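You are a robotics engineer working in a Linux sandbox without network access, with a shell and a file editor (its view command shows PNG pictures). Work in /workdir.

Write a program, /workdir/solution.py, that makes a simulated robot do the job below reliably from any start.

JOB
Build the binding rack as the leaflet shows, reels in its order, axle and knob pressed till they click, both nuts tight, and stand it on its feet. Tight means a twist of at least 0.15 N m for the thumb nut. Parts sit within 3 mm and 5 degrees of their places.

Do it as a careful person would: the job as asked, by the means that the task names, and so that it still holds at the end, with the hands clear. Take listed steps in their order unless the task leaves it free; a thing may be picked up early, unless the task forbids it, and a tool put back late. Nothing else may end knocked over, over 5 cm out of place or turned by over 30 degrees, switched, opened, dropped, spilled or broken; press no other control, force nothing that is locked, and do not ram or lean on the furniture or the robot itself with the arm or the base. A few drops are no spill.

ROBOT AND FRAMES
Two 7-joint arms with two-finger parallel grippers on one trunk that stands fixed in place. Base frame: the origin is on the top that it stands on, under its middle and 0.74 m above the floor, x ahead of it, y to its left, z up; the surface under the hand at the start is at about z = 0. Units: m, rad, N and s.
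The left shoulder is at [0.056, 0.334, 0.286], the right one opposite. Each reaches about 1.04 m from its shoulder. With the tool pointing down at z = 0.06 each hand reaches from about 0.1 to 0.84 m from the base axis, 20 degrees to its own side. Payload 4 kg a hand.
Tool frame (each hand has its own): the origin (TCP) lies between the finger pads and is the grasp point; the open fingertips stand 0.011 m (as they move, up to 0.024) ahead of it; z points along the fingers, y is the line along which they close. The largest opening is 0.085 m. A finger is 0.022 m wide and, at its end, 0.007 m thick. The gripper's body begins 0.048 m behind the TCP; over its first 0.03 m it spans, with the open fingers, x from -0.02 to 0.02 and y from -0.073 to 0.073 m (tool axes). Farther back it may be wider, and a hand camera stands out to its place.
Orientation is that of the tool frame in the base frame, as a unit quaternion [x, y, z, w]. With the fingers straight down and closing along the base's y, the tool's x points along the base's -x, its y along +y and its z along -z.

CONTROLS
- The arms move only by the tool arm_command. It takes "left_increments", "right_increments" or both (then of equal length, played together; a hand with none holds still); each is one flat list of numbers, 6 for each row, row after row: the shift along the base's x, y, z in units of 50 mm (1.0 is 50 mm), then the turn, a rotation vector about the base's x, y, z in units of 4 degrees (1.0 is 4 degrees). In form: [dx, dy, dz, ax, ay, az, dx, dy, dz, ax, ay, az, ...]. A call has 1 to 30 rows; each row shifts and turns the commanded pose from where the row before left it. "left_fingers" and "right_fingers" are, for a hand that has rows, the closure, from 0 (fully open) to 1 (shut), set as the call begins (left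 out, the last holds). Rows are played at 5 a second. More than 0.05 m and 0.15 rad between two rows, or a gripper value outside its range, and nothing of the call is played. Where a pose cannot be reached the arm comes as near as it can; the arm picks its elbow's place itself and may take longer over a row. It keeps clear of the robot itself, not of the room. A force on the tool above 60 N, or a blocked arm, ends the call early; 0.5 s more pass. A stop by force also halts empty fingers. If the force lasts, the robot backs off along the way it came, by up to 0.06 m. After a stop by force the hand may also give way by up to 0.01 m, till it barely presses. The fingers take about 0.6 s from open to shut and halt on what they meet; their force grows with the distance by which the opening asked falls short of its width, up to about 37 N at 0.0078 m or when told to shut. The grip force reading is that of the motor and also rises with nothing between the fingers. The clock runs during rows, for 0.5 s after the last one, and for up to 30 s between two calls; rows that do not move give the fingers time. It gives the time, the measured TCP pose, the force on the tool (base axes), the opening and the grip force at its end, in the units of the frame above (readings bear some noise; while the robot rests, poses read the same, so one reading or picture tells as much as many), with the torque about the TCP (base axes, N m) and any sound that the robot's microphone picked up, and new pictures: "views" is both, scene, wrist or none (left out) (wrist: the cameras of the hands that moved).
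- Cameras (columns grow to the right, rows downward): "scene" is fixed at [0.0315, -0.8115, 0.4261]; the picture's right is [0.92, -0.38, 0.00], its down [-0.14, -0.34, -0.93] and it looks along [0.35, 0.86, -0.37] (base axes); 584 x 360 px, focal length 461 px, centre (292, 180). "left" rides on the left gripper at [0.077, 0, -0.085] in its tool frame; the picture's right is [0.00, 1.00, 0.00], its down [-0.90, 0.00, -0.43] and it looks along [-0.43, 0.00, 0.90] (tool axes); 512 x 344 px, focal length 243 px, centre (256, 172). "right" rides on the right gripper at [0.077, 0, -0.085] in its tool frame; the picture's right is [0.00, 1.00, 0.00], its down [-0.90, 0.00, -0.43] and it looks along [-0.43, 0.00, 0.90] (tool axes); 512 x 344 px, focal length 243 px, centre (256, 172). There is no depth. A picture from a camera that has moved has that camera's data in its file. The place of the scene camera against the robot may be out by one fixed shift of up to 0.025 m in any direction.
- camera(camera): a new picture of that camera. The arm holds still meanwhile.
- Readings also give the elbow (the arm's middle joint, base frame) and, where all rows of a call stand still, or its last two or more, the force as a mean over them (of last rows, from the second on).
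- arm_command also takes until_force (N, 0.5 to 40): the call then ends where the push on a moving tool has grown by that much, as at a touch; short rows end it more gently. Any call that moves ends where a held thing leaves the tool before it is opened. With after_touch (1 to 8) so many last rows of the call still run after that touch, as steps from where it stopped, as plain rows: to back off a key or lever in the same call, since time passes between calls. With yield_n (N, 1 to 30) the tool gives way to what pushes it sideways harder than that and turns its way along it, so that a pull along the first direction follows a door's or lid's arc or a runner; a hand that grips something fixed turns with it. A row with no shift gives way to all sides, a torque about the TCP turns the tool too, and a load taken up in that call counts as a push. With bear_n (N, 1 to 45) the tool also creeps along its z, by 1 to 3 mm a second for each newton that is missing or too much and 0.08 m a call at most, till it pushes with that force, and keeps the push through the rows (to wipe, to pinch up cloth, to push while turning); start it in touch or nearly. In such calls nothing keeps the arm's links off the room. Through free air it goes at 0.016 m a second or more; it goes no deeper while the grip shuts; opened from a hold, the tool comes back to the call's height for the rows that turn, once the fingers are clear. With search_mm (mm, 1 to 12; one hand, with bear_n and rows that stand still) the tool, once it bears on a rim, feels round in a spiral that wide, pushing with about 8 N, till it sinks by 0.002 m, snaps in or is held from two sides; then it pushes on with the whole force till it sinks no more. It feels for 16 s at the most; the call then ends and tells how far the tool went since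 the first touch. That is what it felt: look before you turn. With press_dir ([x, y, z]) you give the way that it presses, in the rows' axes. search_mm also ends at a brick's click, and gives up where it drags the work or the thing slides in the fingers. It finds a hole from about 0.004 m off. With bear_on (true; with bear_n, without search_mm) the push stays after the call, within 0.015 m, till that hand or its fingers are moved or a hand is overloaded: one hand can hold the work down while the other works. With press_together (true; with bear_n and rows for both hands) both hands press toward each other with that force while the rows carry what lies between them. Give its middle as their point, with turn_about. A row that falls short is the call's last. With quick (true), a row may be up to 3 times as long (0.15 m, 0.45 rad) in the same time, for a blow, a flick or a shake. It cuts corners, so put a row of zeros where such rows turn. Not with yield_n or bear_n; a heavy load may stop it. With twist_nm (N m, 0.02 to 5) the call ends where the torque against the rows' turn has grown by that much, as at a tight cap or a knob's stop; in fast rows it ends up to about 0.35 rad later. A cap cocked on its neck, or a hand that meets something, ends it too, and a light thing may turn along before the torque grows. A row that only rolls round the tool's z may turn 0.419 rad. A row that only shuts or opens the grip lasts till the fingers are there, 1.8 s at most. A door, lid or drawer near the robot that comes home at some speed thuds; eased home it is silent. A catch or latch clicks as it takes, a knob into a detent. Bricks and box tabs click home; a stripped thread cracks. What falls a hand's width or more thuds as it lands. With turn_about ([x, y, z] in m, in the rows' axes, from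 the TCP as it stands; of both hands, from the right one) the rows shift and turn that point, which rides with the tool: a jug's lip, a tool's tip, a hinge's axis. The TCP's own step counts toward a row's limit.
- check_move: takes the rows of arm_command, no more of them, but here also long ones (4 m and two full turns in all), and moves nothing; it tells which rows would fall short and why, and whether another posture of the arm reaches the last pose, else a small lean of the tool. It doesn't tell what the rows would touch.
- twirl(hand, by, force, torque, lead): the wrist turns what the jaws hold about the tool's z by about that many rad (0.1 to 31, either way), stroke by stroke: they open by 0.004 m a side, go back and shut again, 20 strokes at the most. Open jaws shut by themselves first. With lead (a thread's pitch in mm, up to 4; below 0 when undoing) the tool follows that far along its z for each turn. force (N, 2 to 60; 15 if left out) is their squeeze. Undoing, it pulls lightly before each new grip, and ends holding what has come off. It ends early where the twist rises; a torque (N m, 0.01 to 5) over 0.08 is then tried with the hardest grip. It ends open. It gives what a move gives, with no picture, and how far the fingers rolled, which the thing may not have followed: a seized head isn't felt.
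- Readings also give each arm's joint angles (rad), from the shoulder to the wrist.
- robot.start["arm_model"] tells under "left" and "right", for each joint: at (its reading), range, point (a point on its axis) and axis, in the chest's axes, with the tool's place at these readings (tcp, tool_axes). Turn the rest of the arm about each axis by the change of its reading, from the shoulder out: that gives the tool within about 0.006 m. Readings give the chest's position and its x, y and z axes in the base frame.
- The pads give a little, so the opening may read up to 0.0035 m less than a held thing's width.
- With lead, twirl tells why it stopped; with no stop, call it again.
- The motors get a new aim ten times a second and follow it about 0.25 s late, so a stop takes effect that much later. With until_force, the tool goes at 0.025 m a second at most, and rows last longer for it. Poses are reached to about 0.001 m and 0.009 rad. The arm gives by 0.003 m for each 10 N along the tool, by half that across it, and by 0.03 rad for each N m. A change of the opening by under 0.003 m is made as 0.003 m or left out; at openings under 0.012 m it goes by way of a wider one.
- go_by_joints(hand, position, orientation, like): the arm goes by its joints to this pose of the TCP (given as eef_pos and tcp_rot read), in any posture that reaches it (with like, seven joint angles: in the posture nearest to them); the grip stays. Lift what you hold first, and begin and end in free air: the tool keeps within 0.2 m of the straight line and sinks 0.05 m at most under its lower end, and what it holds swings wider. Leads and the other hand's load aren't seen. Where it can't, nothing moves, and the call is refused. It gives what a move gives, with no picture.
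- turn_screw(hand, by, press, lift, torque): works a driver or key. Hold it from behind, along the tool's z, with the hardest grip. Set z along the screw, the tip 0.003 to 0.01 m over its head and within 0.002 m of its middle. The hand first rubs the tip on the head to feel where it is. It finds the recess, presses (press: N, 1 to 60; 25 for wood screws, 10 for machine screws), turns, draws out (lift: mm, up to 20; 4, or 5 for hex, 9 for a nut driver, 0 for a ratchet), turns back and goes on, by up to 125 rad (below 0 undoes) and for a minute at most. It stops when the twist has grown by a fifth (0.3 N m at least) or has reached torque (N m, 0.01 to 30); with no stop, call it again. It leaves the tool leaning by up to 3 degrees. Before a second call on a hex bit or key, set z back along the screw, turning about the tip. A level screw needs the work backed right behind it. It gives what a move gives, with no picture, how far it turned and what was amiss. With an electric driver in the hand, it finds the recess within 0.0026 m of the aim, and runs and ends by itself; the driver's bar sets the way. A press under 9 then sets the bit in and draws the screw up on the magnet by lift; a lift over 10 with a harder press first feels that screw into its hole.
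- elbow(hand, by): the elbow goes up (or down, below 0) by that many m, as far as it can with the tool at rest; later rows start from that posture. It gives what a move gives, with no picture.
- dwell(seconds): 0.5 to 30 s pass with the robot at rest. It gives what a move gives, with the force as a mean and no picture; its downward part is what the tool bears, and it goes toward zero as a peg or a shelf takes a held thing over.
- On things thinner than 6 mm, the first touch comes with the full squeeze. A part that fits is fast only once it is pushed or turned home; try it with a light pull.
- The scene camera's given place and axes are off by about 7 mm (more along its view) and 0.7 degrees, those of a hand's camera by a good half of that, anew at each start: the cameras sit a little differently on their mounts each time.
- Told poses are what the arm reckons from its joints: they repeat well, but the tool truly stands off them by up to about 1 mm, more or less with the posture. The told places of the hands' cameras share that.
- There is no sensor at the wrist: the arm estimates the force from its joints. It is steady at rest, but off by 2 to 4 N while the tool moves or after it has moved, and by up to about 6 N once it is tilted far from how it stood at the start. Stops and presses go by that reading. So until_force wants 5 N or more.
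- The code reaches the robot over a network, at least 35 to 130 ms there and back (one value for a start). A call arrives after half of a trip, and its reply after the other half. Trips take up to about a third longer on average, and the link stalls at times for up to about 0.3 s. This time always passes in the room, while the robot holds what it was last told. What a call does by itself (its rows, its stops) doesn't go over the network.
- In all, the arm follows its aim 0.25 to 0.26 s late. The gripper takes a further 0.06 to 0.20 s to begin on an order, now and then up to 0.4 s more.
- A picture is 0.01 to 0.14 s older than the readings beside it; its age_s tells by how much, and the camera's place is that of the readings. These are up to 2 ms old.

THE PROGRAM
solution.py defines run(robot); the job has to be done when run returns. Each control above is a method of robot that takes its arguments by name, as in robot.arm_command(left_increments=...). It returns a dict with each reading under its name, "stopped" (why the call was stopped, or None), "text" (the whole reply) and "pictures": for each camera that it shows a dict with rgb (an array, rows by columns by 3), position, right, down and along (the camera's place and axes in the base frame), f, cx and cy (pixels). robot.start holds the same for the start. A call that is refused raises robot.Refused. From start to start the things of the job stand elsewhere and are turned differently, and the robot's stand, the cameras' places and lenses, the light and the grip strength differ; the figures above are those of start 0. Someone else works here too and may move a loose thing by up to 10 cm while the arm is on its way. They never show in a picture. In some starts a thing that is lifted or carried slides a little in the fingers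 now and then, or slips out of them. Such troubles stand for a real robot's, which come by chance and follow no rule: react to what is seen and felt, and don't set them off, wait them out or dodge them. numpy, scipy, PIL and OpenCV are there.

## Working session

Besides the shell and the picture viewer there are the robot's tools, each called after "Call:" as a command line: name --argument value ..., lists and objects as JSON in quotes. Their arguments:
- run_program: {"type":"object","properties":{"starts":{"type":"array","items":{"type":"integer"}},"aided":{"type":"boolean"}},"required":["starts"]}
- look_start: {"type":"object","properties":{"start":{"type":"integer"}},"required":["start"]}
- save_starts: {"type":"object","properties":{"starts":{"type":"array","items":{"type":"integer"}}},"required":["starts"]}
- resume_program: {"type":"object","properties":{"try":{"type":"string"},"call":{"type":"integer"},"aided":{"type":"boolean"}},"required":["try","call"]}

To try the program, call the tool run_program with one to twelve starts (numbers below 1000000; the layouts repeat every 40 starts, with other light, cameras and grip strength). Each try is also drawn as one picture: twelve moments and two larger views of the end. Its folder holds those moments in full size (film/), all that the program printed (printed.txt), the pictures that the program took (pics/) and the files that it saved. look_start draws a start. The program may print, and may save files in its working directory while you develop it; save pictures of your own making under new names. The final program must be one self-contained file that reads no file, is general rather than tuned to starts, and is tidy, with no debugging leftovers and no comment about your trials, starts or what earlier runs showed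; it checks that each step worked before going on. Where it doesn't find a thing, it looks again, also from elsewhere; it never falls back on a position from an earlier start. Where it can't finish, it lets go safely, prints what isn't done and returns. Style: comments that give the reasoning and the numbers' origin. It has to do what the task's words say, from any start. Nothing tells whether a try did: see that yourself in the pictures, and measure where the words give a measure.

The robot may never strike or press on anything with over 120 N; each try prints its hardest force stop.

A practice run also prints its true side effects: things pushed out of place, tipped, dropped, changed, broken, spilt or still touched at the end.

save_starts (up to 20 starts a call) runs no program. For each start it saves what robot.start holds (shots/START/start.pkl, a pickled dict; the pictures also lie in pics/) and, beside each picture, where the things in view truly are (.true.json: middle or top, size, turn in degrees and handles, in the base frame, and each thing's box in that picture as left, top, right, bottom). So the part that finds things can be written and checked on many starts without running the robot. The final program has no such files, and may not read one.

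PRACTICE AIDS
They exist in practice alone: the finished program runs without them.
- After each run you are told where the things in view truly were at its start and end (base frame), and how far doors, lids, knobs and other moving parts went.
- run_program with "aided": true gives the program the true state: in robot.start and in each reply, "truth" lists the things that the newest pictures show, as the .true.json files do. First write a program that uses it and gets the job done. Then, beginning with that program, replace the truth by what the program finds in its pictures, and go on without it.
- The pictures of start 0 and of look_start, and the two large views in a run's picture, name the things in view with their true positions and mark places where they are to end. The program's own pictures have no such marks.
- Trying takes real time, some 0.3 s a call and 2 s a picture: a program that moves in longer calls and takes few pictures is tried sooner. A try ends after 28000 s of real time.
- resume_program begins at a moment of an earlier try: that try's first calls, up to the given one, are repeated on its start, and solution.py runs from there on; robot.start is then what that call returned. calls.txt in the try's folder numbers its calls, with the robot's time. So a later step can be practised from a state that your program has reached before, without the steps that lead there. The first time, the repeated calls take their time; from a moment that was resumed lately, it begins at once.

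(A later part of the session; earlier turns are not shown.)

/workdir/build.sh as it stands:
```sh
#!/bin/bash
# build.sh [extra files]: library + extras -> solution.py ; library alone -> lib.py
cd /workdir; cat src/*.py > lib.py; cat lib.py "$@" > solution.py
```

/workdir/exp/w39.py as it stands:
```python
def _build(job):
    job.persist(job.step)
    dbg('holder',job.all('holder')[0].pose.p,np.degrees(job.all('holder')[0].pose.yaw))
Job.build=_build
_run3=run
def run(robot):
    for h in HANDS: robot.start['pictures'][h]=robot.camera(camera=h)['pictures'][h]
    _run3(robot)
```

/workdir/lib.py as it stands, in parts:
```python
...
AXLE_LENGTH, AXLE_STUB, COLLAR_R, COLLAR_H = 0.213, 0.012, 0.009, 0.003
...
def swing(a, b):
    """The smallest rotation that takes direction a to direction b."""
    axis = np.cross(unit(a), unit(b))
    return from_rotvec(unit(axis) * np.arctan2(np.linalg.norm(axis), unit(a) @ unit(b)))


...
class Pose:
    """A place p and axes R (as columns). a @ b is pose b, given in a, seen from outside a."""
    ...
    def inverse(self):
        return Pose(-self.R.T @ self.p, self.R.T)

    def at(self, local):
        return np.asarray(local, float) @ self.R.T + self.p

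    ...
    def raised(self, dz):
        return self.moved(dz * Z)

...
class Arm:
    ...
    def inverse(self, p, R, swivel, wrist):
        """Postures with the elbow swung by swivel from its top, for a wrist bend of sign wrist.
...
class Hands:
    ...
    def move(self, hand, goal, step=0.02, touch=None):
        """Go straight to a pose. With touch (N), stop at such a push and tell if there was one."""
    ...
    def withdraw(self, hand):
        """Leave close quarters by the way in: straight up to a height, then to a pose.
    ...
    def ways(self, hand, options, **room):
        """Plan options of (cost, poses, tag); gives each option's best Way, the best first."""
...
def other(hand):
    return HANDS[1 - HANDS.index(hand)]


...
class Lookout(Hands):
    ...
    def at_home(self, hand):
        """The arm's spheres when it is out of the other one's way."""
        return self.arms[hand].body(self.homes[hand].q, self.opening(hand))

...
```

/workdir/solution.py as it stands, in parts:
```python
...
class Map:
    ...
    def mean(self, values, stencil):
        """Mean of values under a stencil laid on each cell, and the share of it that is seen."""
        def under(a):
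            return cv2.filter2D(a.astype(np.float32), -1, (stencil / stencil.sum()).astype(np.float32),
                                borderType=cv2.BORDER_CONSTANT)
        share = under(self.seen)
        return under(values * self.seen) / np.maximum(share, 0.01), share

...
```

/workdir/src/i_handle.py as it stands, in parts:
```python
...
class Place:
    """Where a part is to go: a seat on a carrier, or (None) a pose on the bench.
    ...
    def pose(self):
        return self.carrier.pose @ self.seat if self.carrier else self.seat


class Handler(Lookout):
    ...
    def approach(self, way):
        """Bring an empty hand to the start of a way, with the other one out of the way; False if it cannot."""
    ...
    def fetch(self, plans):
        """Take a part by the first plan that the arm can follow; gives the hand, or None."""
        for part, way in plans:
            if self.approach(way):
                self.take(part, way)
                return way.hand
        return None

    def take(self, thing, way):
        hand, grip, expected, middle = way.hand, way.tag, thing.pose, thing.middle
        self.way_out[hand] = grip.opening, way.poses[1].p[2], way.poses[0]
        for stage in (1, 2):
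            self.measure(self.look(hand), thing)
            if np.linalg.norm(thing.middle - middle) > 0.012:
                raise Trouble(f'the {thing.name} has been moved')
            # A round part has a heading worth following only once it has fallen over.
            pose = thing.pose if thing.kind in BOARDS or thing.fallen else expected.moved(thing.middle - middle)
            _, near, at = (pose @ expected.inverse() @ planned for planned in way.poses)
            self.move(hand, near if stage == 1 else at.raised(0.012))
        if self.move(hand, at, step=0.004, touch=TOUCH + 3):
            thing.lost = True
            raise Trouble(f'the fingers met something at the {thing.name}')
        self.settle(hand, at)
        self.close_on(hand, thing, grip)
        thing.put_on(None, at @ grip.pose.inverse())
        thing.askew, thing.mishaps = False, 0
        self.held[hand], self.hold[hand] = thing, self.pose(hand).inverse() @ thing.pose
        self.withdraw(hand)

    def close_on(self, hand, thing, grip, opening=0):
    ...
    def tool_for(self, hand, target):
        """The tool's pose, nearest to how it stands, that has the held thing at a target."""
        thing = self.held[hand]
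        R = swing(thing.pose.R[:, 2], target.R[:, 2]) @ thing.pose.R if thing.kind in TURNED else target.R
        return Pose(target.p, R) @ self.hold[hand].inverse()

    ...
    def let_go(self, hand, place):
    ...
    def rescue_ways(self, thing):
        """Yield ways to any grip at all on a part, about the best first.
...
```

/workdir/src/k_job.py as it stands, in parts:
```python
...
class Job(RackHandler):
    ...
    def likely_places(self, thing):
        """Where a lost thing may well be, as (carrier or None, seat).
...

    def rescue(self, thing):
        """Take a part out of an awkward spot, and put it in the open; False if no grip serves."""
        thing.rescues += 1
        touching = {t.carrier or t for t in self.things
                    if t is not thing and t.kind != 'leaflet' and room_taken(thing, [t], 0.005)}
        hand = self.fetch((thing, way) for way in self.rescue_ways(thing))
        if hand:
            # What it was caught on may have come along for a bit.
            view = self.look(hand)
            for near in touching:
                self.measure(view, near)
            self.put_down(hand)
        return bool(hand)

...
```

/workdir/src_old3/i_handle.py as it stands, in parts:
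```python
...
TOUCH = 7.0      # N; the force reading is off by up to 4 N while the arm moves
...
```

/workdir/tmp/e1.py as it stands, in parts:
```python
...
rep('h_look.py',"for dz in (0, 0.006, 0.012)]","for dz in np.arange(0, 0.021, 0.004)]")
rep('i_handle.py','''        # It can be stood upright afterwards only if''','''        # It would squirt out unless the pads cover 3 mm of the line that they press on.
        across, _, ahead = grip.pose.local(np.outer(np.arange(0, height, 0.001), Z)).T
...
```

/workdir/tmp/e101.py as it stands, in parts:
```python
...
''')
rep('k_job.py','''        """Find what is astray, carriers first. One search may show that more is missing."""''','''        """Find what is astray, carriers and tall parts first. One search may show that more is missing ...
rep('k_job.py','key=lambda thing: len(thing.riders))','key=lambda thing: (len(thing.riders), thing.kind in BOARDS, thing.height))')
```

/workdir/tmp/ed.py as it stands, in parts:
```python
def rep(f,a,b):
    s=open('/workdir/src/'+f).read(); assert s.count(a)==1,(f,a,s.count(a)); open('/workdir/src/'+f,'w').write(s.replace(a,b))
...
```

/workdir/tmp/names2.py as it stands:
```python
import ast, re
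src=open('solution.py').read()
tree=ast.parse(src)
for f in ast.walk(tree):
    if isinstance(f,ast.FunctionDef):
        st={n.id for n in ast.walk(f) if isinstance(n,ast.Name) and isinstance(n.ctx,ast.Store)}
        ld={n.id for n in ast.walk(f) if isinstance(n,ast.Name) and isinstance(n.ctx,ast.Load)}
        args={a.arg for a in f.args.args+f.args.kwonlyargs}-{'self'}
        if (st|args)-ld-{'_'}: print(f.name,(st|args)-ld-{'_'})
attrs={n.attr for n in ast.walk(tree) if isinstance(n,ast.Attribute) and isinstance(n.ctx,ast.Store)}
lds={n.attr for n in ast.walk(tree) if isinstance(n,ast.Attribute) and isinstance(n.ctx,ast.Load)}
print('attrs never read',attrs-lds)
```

```bash
cd /workdir && d=$(ls -d runs/*_start39 | tail -1); echo $d; grep -v "^## ckpt\|go_by" $d/dev.txt | cut -c1-210 | head -110
```

```text
runs/040_start39
  27 t180 r44 arm_c l 1 {'left_fingers': 0.72} [0.304  0.3164 0.3847] F [ 1.3 -0.6  0.4] w 0.0235  
== take axle [0.4805 0.3064 0.004 ] left lean 0 side -43 cost 0.10
    OFF v30 reel axle [0.462, 0.323, 0.115] tilt 15 nearest axle [ 18. -17.  -4.]  
    measure v30 axle LOST 50/0.42 50/0.48 50/0.48 moved [ 0. -0.  0.] turn [-0.  0.  0.] est-true [ 18.5 -16.6  -4.5] tilt 15
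PRINT Mishap: the axle is no longer where it was
  31 t184 r46 arm_c l 3  [0.4801 0.3054 0.3018] F [ 0.4 -0.5 -0.1] w 0.0235  
== find holder [0.4848 0.2065 0.    ] 1
  32 t185 r46 arm_c l 1 {'left_fingers': 0.0} [0.4799 0.3056 0.3017] F [3.1 1.  0.3] w 0.0851  
    OFF v35 reel axle [0.462, 0.323, 0.115] tilt 15 nearest axle [ 18. -17.  -4.]  lost
    OFF v38 reel axle [0.462, 0.323, 0.115] tilt 15 nearest axle [ 18. -17.  -4.]  lost
    OFF v41 reel axle [0.462, 0.323, 0.115] tilt 15 nearest axle [ 18. -17.  -4.]  lost
    sightings v35 3 size 0.34 0.90 [0.485 0.207 0.008] t0 cpu 2
    find -> [0.485  0.2066 0.008 ] tilt 0  None  cpu 2
== find axle [0.4806 0.3065 0.004 ] 1
    OFF v44 reel axle [0.462, 0.323, 0.115] tilt 15 nearest axle [ 19. -16.  -4.]  lost
    OFF v47 reel axle [0.462, 0.323, 0.115] tilt 15 nearest axle [ 19. -16.  -4.]  lost
    OFF v50 reel axle [0.462, 0.323, 0.115] tilt 15 nearest axle [ 19. -16.  -4.]  lost
    sightings v44 3 size 0.34 0.71 [0.462 0.324 0.113] t14 A cpu 6
    OFF v53 reel axle [0.462, 0.323, 0.115] tilt 15 nearest axle [ 19. -16.  -4.]  lost
    OFF v56 reel axle [0.462, 0.323, 0.115] tilt 15 nearest axle [ 19. -16.  -4.]  lost
    OFF v59 reel axle [0.462, 0.323, 0.115] tilt 15 nearest axle [ 19. -16.  -4.]  lost
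    sightings v53 3 size 0.34 0.63 [0.462 0.324 0.113] t14 A cpu 4
    OFF v62 reel axle [0.462, 0.323, 0.115] tilt 15 nearest axle [ 19. -16.  -4.]  lost
    OFF v65 reel axle [0.462, 0.323, 0.115] tilt 15 nearest axle [ 19. -16.  -4.]  lost
    OFF v68 reel axle [0.462, 0.323, 0.115] tilt 15 nearest axle [ 19. -16.  -4.]  lost
    sightings v62 3 size 0.65 0.65 [0.462 0.323 0.111] t14 A cpu 7
    OFF v73 reel axle [0.462, 0.323, 0.115] tilt 15 nearest axle [ 19. -16.  -4.]  lost
    OFF v76 reel axle [0.462, 0.323, 0.115] tilt 15 nearest axle [ 19. -16.  -4.]  lost
    OFF v79 reel axle [0.462, 0.323, 0.115] tilt 15 nearest axle [ 19. -16.  -4.]  lost
    OFF v82 reel axle [0.462, 0.323, 0.115] tilt 15 nearest axle [ 19. -16.  -4.]  lost
    OFF v86 reel axle [0.462, 0.323, 0.115] tilt 15 nearest axle [ 19. -16.  -4.]  lost
    OFF v89 reel axle [0.462, 0.323, 0.115] tilt 15 nearest axle [ 19. -16.  -4.]  lost
    OFF v92 reel axle [0.462, 0.323, 0.115] tilt 15 nearest axle [ 19. -16.  -4.]  lost
    OFF v95 reel axle [0.462, 0.323, 0.115] tilt 15 nearest axle [ 19. -16.  -4.]  lost
    sightings v73 8 size 1.17 0.64 [0.464 0.326 0.113] t14 A cpu 13
    find -> [0.4617 0.3236 0.1128] tilt 14 ASKEW None est-true [-0.3  0.6 -2.2] tilt 15 cpu 34
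== rescue axle [0.4617 0.3236 0.1128] 0
  96 t333 r156 arm_c l 1 {'left_fingers': 0.79} [0.2858 0.3346 0.33  ] F [1.1 1.  0.5] w 0.0176  
== take axle [0.4805 0.3057 0.0095] left lean 35 side -44 cost 1.31
    measure v99 axle True 42/0.83 43/0.84 43/0.84 moved [-1.1  1.1  0. ] turn [-0.  -0.   1.2] est-true [-1.4  1.7 -2.2] tilt 15
  100 t339 r159 arm_c l 7  [0.4662 0.319  0.173 ] F [ 0.  -0.8  0.6] w 0.0176  
    measure v102 axle True 35/0.83 35/0.83 35/0.83 moved [ 0.8 -0.2  0. ] turn [ 0.   0.  -0.2] est-true [-0.7  1.5 -2.2] tilt 15
  103 t341 r161 arm_c l 4  [0.4664 0.3191 0.1401] F [-0.6 -0.5 -0.4] w 0.0176  
  104 t343 r162 arm_c l 5 {'until_force': 10.0} [0.4673 0.3189 0.1284] F [0.  0.  0.5] w 0.0176  
  105 t344 r162 arm_c l 3  [0.4672 0.3188 0.1285] F [-1.2  0.8  0.9] w 0.0176  
  107 t346 r164 arm_c l 1 {'left_fingers': 1.0} [0.4672 0.3188 0.1284] F [-1.6  1.1  1.4] w 0.0095  
  108 t348 r166 arm_c l 6  [0.4672 0.319  0.1737] F [ 1.7  1.2 -2.2] w 0.0095  
  109 t350 r168 arm_c l 7  [0.4888 0.2983 0.2596] F [ 0.1  1.1 -1.8] w 0.0095  ['heard: thud']
    OFF v111 rail sleeve [0.497, 0.268, 0.06] tilt 0 nearest sleeve [-14. -15.  -0.]  
    OFF v111 rail sleeve [0.502, 0.218, 0.06] tilt 1 nearest sleeve [-17. -15.  -0.]  
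    OFF v111 rail sleeve [0.509, 0.169, 0.06] tilt 0 nearest sleeve [-22. -16.  -0.]  
    OFF v111 rail sleeve [0.514, 0.119, 0.06] tilt 0 nearest sleeve [-25. -16.  -0.]  
    OFF v111 reel axle [0.485, 0.301, 0.246] tilt 3 nearest axle [-3.  3. -3.] held 
    measure v111 holder LOST 31/0.13 37/0.14 31/0.13 moved [0. 0. 0.] turn [0. 0. 0.] 
PRINT Mishap: the holder is no longer where it was
== find holder [0.4847 0.2062 0.    ] 1
  112 t353 r173 arm_c l 15  [0.4883 0.2985 0.3607] F [-1.2 -0.4 -2.1] w 0.0095  ['left hand out of reach, approached as far as the arm can: row 11 (row 11: joint 6 at its end (1 is at the shoulder); short by 0.
    OFF v117 rail sleeve [0.497, 0.268, 0.06] tilt 0 nearest sleeve [-14. -15.  -0.]  
    OFF v117 rail sleeve [0.503, 0.219, 0.06] tilt 0 nearest sleeve [-18. -16.  -0.]  
    OFF v117 rail sleeve [0.509, 0.169, 0.06] tilt 0 nearest sleeve [-22. -16.  -0.]  
    OFF v117 rail sleeve [0.514, 0.119, 0.06] tilt 0 nearest sleeve [-25. -16.  -0.]  
    OFF v120 rail sleeve [0.497, 0.268, 0.06] tilt 0 nearest sleeve [-14. -15.  -0.]  
    OFF v120 rail sleeve [0.503, 0.219, 0.06] tilt 0 nearest sleeve [-18. -16.  -0.]  
    OFF v120 rail sleeve [0.509, 0.169, 0.06] tilt 0 nearest sleeve [-22. -16.  -0.]  
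    OFF v120 rail sleeve [0.514, 0.119, 0.06] tilt 0 nearest sleeve [-25. -16.  -0.]  
    OFF v123 rail sleeve [0.497, 0.268, 0.06] tilt 0 nearest sleeve [-14. -15.  -0.]  
    OFF v123 rail sleeve [0.503, 0.219, 0.06] tilt 0 nearest sleeve [-18. -16.  -0.]  
    OFF v123 rail sleeve [0.509, 0.169, 0.06] tilt 0 nearest sleeve [-22. -16.  -0.]  
    OFF v123 rail sleeve [0.514, 0.119, 0.06] tilt 0 nearest sleeve [-25. -16.  -0.]  
    sightings v117 3 size 0.34 0.94 [0.502 0.222 0.008] t0 cpu 1
    find -> [0.5022 0.2223 0.008 ] tilt 0  None  cpu 1
== bring left axle frame [ 0.3247 -0.149   0.002 ] [0. 0. 1.]
    OFF v130 reel axle [0.23, -0.143, 0.16] tilt 11 nearest axle [ 4.  0. -1.] held 
    OFF v133 reel axle [0.23, -0.143, 0.16] tilt 11 nearest axle [ 4.  0. -1.] held 
    measure_hold v[130, 133] axle None 85/0.24 85/0.39 85/0.38 85/0.34 85/0.33 85/0.33 85/0.19 85/0.20 85/0.31 85/0.24 85/0.22 85/0.28 85/0.21 85/0.21 85/0.22 85/0.21 85/0.21 85/0.19 85/0.08 85/0.21 85/0.19 85/
    measure v130 frame True 88/0.94 88/0.94 88/0.94 moved [ 0.7 -0.8 -0. ] turn [ 0.  -0.  -0.1] est-true [0.7 0.2 0.5] tilt 0 dyaw -0.2
  135 t406 r218 arm_c l 7  [ 0.3146 -0.1488  0.1511] F [-0.3  2.   1.8] w 0.0095  
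  136 t408 r219 arm_c l 5 {'until_force': 7.0} [ 0.3136 -0.1485  0.1388] F [-0.2 -0.6  1.7] w 0.0095  
  137 t409 r220 arm_c l 3  [ 0.3133 -0.149   0.1387] F [1.5 1.3 1.2] w 0.0095  
  139 t411 r221 arm_c l 2  [ 0.3147 -0.149   0.1386] F [ 1.5  0.2 -0.2] w 0.0095  
  141 t413 r223 arm_c l 8 {'until_force': 7.0} [ 0.3145 -0.1489  0.1311] F [0.3 0.4 1.3] w 0.0095  ["stopped in row 5 (left hand): the force on the tool changed by as much as was asked; the commanded pose now l
== feel_in SHORT axle [ 0.3254 -0.1502  0.0114] True
  142 t415 r225 arm_c l 6  [ 0.3163 -0.1495  0.131 ] F [-1.1  2.1  4.7] w 0.0095  
  143 t417 r227 arm_c l 6  [ 0.3157 -0.1481  0.131 ] F [1.7 2.2 4.5] w 0.0095  
  144 t419 r229 arm_c l 6  [ 0.3124 -0.1496  0.1308] F [0.7 2.8 3.8] w 0.0095  
  145 t420 r230 arm_c l 6  [ 0.3137 -0.1479  0.1309] F [0.2 1.  3.7] w 0.0095  
  146 t422 r232 arm_c l 6  [ 0.3159 -0.1508  0.1311] F [-0.4  2.9  4.1] w 0.0095  
  147 t424 r234 arm_c l 6  [ 0.313  -0.1493  0.1309] F [1.4 2.4 4.9] w 0.0095  
  148 t426 r235 arm_c l 6  [ 0.3141 -0.1505  0.1311] F [0.5 3.9 4.7] w 0.0095  
  149 t428 r237 arm_c l 6  [ 0.3122 -0.1483  0.1309] F [-0.8  3.9  2.6] w 0.0095  
  150 t429 r239 arm_c l 6  [ 0.318  -0.1484  0.1307] F [0.6 2.9 5. ] w 0.0095  
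  151 t431 r240 arm_c l 6  [ 0.3137 -0.1475  0.131 ] F [-0.5  4.1  4.7] w 0.0095  
  152 t433 r242 arm_c l 6  [ 0.3174 -0.1475  0.1307] F [0.1 2.7 5.6] w 0.0095  
  153 t435 r243 arm_c l 6  [ 0.3151 -0.1502  0.1308] F [-0.4  2.3  5. ] w 0.0095  
  154 t437 r245 arm_c l 6  [ 0.3112 -0.1493  0.1306] F [0.2 0.8 4. ] w 0.0095  
  155 t438 r247 arm_c l 6  [ 0.3152 -0.1472  0.1307] F [-0.1  1.9  4.6] w 0.0095  
  156 t440 r248 arm_c l 6  [ 0.3161 -0.1491  0.1308] F [1.4 2.7 4.9] w 0.0095  
  157 t442 r250 arm_c l 6  [ 0.3181 -0.1498  0.1307] F [1.5 2.8 4.1] w 0.0095  
  158 t444 r251 arm_c l 6  [ 0.3172 -0.1485  0.1308] F [-0.7  3.2  4.8] w 0.0095  
  159 t446 r253 arm_c l 6  [ 0.3119 -0.1471  0.1307] F [1.5 1.5 2. ] w 0.0095  
  160 t447 r255 arm_c l 6  [ 0.3153 -0.1521  0.1307] F [0.9 2.9 3.4] w 0.0095  
  161 t449 r256 arm_c l 6  [ 0.3101 -0.1473  0.1307] F [-0.1  2.   6.5] w 0.0095  
  162 t451 r258 arm_c l 6  [ 0.3134 -0.1508  0.1306] F [0.4 1.4 3.7] w 0.0095  
  163 t453 r260 arm_c l 6  [ 0.3174 -0.1506  0.1308] F [1.1 1.5 3.5] w 0.0095  
  164 t454 r261 arm_c l 6  [ 0.3118 -0.1507  0.1306] F [-0.1  2.5  3.6] w 0.0095  
  165 t456 r263 arm_c l 6  [ 0.3148 -0.1479  0.1307] F [-0.5  1.8  4. ] w 0.0095  
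    feel_in -> False [ 0.3263 -0.1492  0.011 ] cpu 0
PRINT Mishap: the axle does not come to rest in its place
  166 t458 r264 arm_c l 4  [ 0.3152 -0.1481  0.1497] F [-1.1  2.9 -0.3] w 0.0095  
  167 t460 r266 arm_c l 8  [ 0.2214 -0.1418  0.2066] F [2.  1.2 1.5] w 0.0095  
```

```bash
cd /workdir && cat > tmp/e103.py <<'EOF'
from ed import *
rep('i_handle.py','''                self.take(part, way)
                return way.hand
''','''                self.take(part, way)
                self.withdraw(way.hand)
                return way.hand
''')
rep('i_handle.py','''    def take(self, thing, way):
''','''    def take(self, thing, way):
        """From the start of a way, measure a part twice and close the fingers on it."""
''')
rep('i_handle.py','''self.pose(hand).inverse() @ thing.pose
        self.withdraw(hand)
''','''self.pose(hand).inverse() @ thing.pose
''')
rep('k_job.py','''    def rescue(self, thing):
        """Take a part out of an awkward spot, and put it in the open; False if no grip serves."""
        thing.rescues += 1
''','''    def unjam(self, axle):
        """Right the axle if it stands aslant in a hole; pulled out like that, it would lift the board."""
        holes = [Place(carrier, seat) for carrier, seat in self.likely_places(axle)
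                 if carrier and np.linalg.norm(carrier.pose.at(seat.p) - axle.pose.p) < AXLE_STUB]
        righting = Pose(axle.pose.p, swing(axle.pose.R[:, 2], Z)) @ Pose(-axle.pose.p)
        for way in self.rescue_ways(axle) if holes and not axle.fallen else []:
            hand, opening, poses = way.hand, way.tag.opening, [righting @ pose for pose in way.poses]
            room = dict(opening=opening, without=axle, others=self.at_home(other(hand)))
            if self.ways(hand, [(0, poses, None)], **room) and self.approach(way):
                self.take(axle, way)
                self.way_out[hand] = opening, 0, poses[0]
                self.move(hand, self.tool_for(hand, Pose(axle.pose.p)), step=0.004, touch=TOUCH + 3)
                self.move(hand, self.pose(hand).raised(-AXLE_STUB), step=0.002, touch=TOUCH)
                self.let_go(hand, holes[0])
                return True
        return False

    def rescue(self, thing):
        """Take a part out of an awkward spot, and put it in the open; False if no grip serves."""
        thing.rescues += 1
        if thing.kind == 'axle' and thing.rescues < 3 and self.unjam(thing):
            return True
''')
EOF
./py tmp/e103.py; ./build.sh exp/dev.py exp/w39.py; ./py tmp/names2.py | head
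```

```text
experiment {'extra'}
persistent_id {'s'}
persistent_load {'s'}
attrs never read {'_truth'}
```

Call:
resume_program --try "037_start39" --call 45 --aided true

```text
start 39: the program ran to its end; ended at 430 s after 165 calls; force stops 0; side effects: none; picture: runs/041_start39/film.png
truly, at the start (base frame, m): rack frame middle [0.336, -0.119, 0.107], turned 160.0 degrees; spacer ring middle [0.304, -0.373, 0.005], turned 71.0 degrees; binding reel middle [0.194, -0.306, 0.015], turned 38.0 degrees; spacer ring middle [0.496, -0.023, 0.005], turned 147.0 degrees; binding reel middle [0.416, -0.472, 0.015], turned -123.0 degrees; spacer ring middle [0.493, -0.156, 0.005], turned 82.0 degrees; spacer ring middle [0.422, 0.007, 0.005], turned 176.0 degrees; binding reel middle [0.623, -0.415, 0.015], turned -162.0 degrees; spacer ring middle [0.194, -0.472, 0.005], turned 76.0 degrees; rail sleeve middle [0.484, 0.252, 0.06], turned -88.0 degrees; rail sleeve middle [0.486, 0.202, 0.06], turned -88.0 degrees; rail sleeve middle [0.488, 0.152, 0.06], turned -88.0 degrees; rail sleeve middle [0.49, 0.102, 0.06], turned -88.0 degrees; reel axle middle [0.482, 0.305, 0.11], turned -88.0 degrees; thumb nut middle [0.151, 0.296, 0.007], turned 177.0 degrees; thumb nut middle [0.562, 0.213, 0.007], turned 100.0 degrees
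truly, at the end (base frame, m): rack frame middle [0.335, -0.12, 0.107], turned 160.0 degrees; spacer ring middle [0.304, -0.373, 0.005], turned 71.0 degrees; binding reel middle [0.194, -0.306, 0.015], turned 38.0 degrees; spacer ring middle [0.496, -0.023, 0.005], turned 147.0 degrees; binding reel middle [0.416, -0.472, 0.015], turned -123.0 degrees; spacer ring middle [0.493, -0.156, 0.005], turned 82.0 degrees; binding reel middle [0.13, -0.086, 0.015], turned 19.0 degrees; spacer ring middle [0.422, 0.007, 0.005], turned 176.0 degrees; binding reel middle [0.623, -0.415, 0.015], turned -162.0 degrees; spacer ring middle [0.194, -0.472, 0.005], turned 76.0 degrees; rail sleeve middle [0.475, 0.25, 0.06], turned -88.0 degrees; rail sleeve middle [0.477, 0.2, 0.06], turned -88.0 degrees; rail sleeve middle [0.479, 0.15, 0.06], turned -88.0 degrees; rail sleeve middle [0.481, 0.1, 0.06], turned -89.0 degrees; end cheek middle [0.234, 0.057, 0.007], turned 169.0 degrees; reel axle middle [0.324, -0.151, 0.108], turned -144.0 degrees
Mishap: the axle is no longer where it was
The rack is built and stands on its feet.
```

```bash
cd /workdir && d=$(ls -d runs/*_start39 | tail -1); echo $d; grep -v "^## ckpt\|go_by\|lost$" $d/dev.txt | sed -n '/== rescue/,$p' | cut -c1-170 | head -70
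```

```text
runs/041_start39
== rescue axle [0.4617 0.3236 0.1125] 0
  96 t339 r168 arm_c l 1 {'left_fingers': 0.79} [0.2854 0.3291 0.3303] F [0.6 0.4 1.7] w 0.0176  
== take axle [0.4805 0.3057 0.0092] left lean 35 side -64 cost 1.68
    measure v99 axle True 36/0.75 36/0.75 36/0.75 moved [-1.1  0.6  0. ] turn [-0.  -0.   4.4] est-true [-1.4  1.3 -2.5] tilt 15
  100 t345 r172 arm_c l 7  [0.4645 0.3169 0.1733] F [-0.7 -0.2  0.1] w 0.0176  
    measure v102 axle True 35/0.91 35/0.94 35/0.91 moved [ 0.6  0.1 -0. ] turn [-0.  0. -2.] est-true [-0.8  1.4 -2.5] tilt 14
  103 t347 r174 arm_c l 4  [0.4646 0.3181 0.1392] F [-1.2 -0.3 -0.6] w 0.0176  
  104 t348 r174 arm_c l 5 {'until_force': 10.0} [0.4651 0.3164 0.1284] F [ 0.2  2.9 -0.9] w 0.0176  
  105 t350 r175 arm_c l 3  [0.4642 0.3171 0.1285] F [-0.4  2.2 -1.3] w 0.0176  
  107 t352 r176 arm_c l 1 {'left_fingers': 1.0} [0.4648 0.3172 0.1294] F [2.2 1.8 2.6] w 0.0101  
  108 t354 r180 arm_c l 10 {'until_force': 10.0} [0.4856 0.2968 0.129 ] F [-0.1  0.6 -1.8] w 0.0101  
  109 t356 r182 arm_c l 8 {'until_force': 7.0} [0.4857 0.297  0.1248] F [-0.3  1.2 -0.1] w 0.0101  ["stopped in row 5 (left hand): the force on the tool changed by as muc
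  110 t357 r183 arm_c l 1 {'left_fingers': 0.79} [0.4857 0.297  0.1248] F [-0.1  1.2 -0.1] w 0.0185  
  111 t359 r186 arm_c l 9  [0.5217 0.2486 0.2488] F [0.  2.9 0.2] w 0.0185  
    rescue -> True cpu 1
  112 t360 r188 arm_c l 1 {'left_fingers': 0.72} [0.5217 0.2486 0.2487] F [-0.2  2.4 -1.2] w 0.0244  
== take axle [0.4805 0.3061 0.004 ] left lean 0 side -43 cost 0.20
    OFF v115 rail sleeve [0.475, 0.25, 0.06] tilt 0 nearest sleeve [ 8.  3. -0.]  
    OFF v115 rail sleeve [0.477, 0.2, 0.06] tilt 0 nearest sleeve [ 8.  3. -0.]  
    OFF v115 rail sleeve [0.479, 0.15, 0.06] tilt 0 nearest sleeve [ 8.  3. -0.]  
    OFF v115 rail sleeve [0.481, 0.1, 0.06] tilt 0 nearest sleeve [ 8.  3. -0.]  
    OFF v115 reel axle [0.473, 0.303, 0.11] tilt 0 nearest axle [7. 3. 1.]  
    measure v115 axle True 50/0.48 50/0.80 50/0.84 moved [-7.4 -2.7 -0. ] turn [ 0.  0. -0.] est-true [0.1 0.4 0.5] tilt 0
  116 t366 r191 arm_c l 7  [0.473  0.3031 0.216 ] F [ 0.8  1.3 -0.8] w 0.0244  
    OFF v118 rail sleeve [0.475, 0.25, 0.06] tilt 0 nearest sleeve [ 8.  3. -0.]  
    OFF v118 rail sleeve [0.477, 0.2, 0.06] tilt 0 nearest sleeve [ 8.  3. -0.]  
    OFF v118 rail sleeve [0.479, 0.15, 0.06] tilt 0 nearest sleeve [ 8.  3. -0.]  
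    OFF v118 rail sleeve [0.481, 0.1, 0.06] tilt 0 nearest sleeve [ 8.  3. -0.]  
    measure v118 axle True 50/0.78 50/0.80 50/0.80 moved [ 0.9 -1.  -0. ] turn [ 0.  0. -0.] est-true [ 1.  -0.6  0.5] tilt 0
  119 t368 r193 arm_c l 4  [0.4739 0.3018 0.1835] F [ 1.2 -1.2  1.5] w 0.0244  
  120 t370 r194 arm_c l 5 {'until_force': 10.0} [0.4743 0.303  0.1719] F [ 3.  -0.1  0.5] w 0.0244  
  121 t371 r194 arm_c l 3  [0.4743 0.3031 0.1721] F [0.9 1.5 1.3] w 0.0244  
  123 t373 r195 arm_c l 2  [0.4736 0.3019 0.1721] F [ 3.4  0.3 -0.2] w 0.0244  
  125 t375 r197 arm_c l 1 {'left_fingers': 1.0} [0.4735 0.3023 0.1709] F [2.2 1.4 0.3] w 0.0101  
  126 t377 r198 arm_c l 6  [0.4733 0.3017 0.2171] F [1.3 1.  0.6] w 0.0101  
  127 t379 r200 arm_c l 7  [0.4808 0.3064 0.3024] F [ 1.7  0.2 -0.4] w 0.0101  
== bring left axle frame [ 0.3247 -0.1487  0.002 ] [0. 0. 1.]
    OFF v131 rail sleeve [0.475, 0.25, 0.06] tilt 0 nearest sleeve [ 8.  3. -0.]  
    OFF v131 rail sleeve [0.477, 0.2, 0.06] tilt 0 nearest sleeve [ 8.  3. -0.]  
    OFF v131 rail sleeve [0.479, 0.15, 0.06] tilt 0 nearest sleeve [ 8.  3. -0.]  
    OFF v131 rail sleeve [0.481, 0.1, 0.06] tilt 0 nearest sleeve [ 8.  3. -0.]  
    measure_hold v[131] axle None 35/0.40 35/0.40 35/0.43 35/0.46 35/0.46 35/0.46 35/0.49 35/0.43 35/0.43 35/0.40 35/0.46 35/0.46 35/0.51 35/0.40 35/0.43 35/0.31 35/0.49 
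    measure v131 frame True 79/0.99 79/1.00 79/1.00 moved [ 0.3 -0.6 -0. ] turn [-0.   0.   0.1] est-true [0.4 0.6 0.5] tilt 0 dyaw -0.0
  132 t385 r206 arm_c l 3  [ 0.3252 -0.1493  0.1989] F [1.7 2.4 1.1] w 0.0101  
  133 t387 r208 arm_c l 5 {'until_force': 7.0} [ 0.3242 -0.1488  0.1863] F [0.4 0.7 0.1] w 0.0101  
  134 t388 r209 arm_c l 3  [ 0.3246 -0.1494  0.1853] F [-0.3  0.8 -0.2] w 0.0101  
  136 t390 r211 arm_c l 8 {'until_force': 7.0} [ 0.3248 -0.1501  0.181 ] F [1.  1.7 2.1] w 0.0101  ["stopped in row 4 (left hand): the force on the tool changed by as muc
== feel_in SHORT axle [ 0.3259 -0.1496  0.0141] True
  137 t392 r213 arm_c l 6  [ 0.3253 -0.1481  0.1809] F [-0.1  1.6  3.8] w 0.0101  
  138 t394 r214 arm_c l 6  [ 0.3245 -0.1514  0.1812] F [0.7 1.7 3.7] w 0.0101  
  139 t396 r216 arm_c l 6  [ 0.3242 -0.1486  0.1809] F [0.5 0.8 5.4] w 0.0101  
  140 t398 r217 arm_c l 6  [ 0.3255 -0.1498  0.1811] F [0.5 1.8 4.4] w 0.0101  
  141 t399 r219 arm_c l 6  [ 0.3235 -0.1499  0.1806] F [-1.   2.3  4. ] w 0.0095  
  142 t401 r220 arm_c l 6  [ 0.3257 -0.1519  0.1808] F [1.4 1.  3.6] w 0.0095  
  143 t403 r222 arm_c l 6  [ 0.3257 -0.1504  0.1806] F [-0.4  2.   3.5] w 0.0095  
  144 t405 r224 arm_c l 6  [ 0.3262 -0.1494  0.1807] F [0.6 1.  3.2] w 0.0095  
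  145 t406 r225 arm_c l 6  [ 0.3237 -0.1507  0.1805] F [0.6 0.9 5. ] w 0.0095  
  146 t408 r227 arm_c l 6  [ 0.324  -0.1529  0.1787] F [ 0.1  0.7 -0.6] w 0.0095  
    feel_in -> True [ 0.3251 -0.1529  0.0118] cpu 0
  147 t410 r228 arm_c l 6 {'until_force': 7.0} [ 0.3242 -0.1535  0.1695] F [-1.1  2.9  0.8] w 0.0095  ["stopped in row 4 (left hand): the force on the tool changed by as 
    lower -> axle off seat [ 0.5 -3.9  0.6] cpu 1
  148 t411 r229 arm_c l 2  [ 0.3242 -0.1528  0.1695] F [1.  2.5 2.8] w 0.0095  
  149 t412 r230 arm_c l 2  [ 0.3244 -0.1533  0.1695] F [0.7 2.5 6.5] w 0.0095  
  150 t413 r231 arm_c l 2  [ 0.3241 -0.1536  0.1694] F [0.8 2.7 9.3] w 0.0095  
  151 t414 r232 arm_c l 2  [ 0.3244 -0.1534  0.1694] F [ 0.5  2.8 12. ] w 0.0095  
  152 t414 r234 arm_c l 2  [ 0.3246 -0.154   0.1693] F [-0.7  3.5 15.4] w 0.0095  
  153 t416 r235 arm_c l 2  [ 0.3247 -0.1547  0.1691] F [-0.9  3.2 18.3] w 0.0095  
  154 t416 r236 arm_c l 2  [ 0.3243 -0.1552  0.1691] F [-0.3  2.8 19.8] w 0.0095  
  155 t418 r237 arm_c l 2  [ 0.3247 -0.1557  0.1689] F [-0.7  2.5 22.6] w 0.0095  
  156 t418 r238 arm_c l 2  [ 0.3249 -0.1565  0.1688] F [-1.8  2.9 25. ] w 0.0095  
```

```bash
cd /workdir && ./build.sh && ./py tmp/names2.py && ./py tmp/names.py | grep -v "unused local" && cp solution.py final_v2.py && rm -rf src_old8 && cp -r src src_old8 && cat > tmp/endm.py <<'EOF'
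import sys,glob,cv2,numpy as np,json
tiles=[]
for d in sorted(glob.glob(f'runs/{sys.argv[1]}_*')):
    fs=sorted(glob.glob(d+'/pics/*.png'),key=lambda f:int(f.split('/')[-1].split('_')[0]))
    im=cv2.imread(fs[-1])[:300,76:436]; im=np.clip(im*(105/im.mean()),0,255).astype(np.uint8)
    im=cv2.resize(im,(240,200),interpolation=cv2.INTER_AREA)
    sc=cv2.imread(sorted(glob.glob(d+'/film/*.png'))[-1])
    g=sc.min(2); m=(cv2.cvtColor(sc,cv2.COLOR_BGR2HSV)[...,1]>90)
    h=cv2.cvtColor(sc,cv2.COLOR_BGR2HSV); teal=(abs(h[...,0].astype(int)-88)<14)&(h[...,1]>70); teal[:,:330]=0; teal[290:]=0
    ys,xs=np.nonzero(teal); k=(ys+0.5*xs).argmax() if len(ys) else None
    y,x=(ys[k],xs[k]) if k is not None else (220,440)
    c=cv2.resize(cv2.getRectSubPix(sc,(70,100),(float(x),float(y))),(140,200),interpolation=cv2.INTER_CUBIC)
    c=np.clip(c*1.4,0,255).astype(np.uint8)
    t=np.hstack([im,c]); cv2.putText(t,d.split('start')[1],(4,16),0,0.6,(0,255,255),2); tiles.append(t)
while len(tiles)%4: tiles.append(tiles[0]*0)
cv2.imwrite('tmp/a.png',np.vstack([np.hstack(tiles[i:i+4]) for i in range(0,len(tiles),4)]))
EOF
./py tmp/endm.py 037
```

```text
attrs never read set()
unused globals {'run', 'side_grips'}
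longest line 127 lines 2834
```

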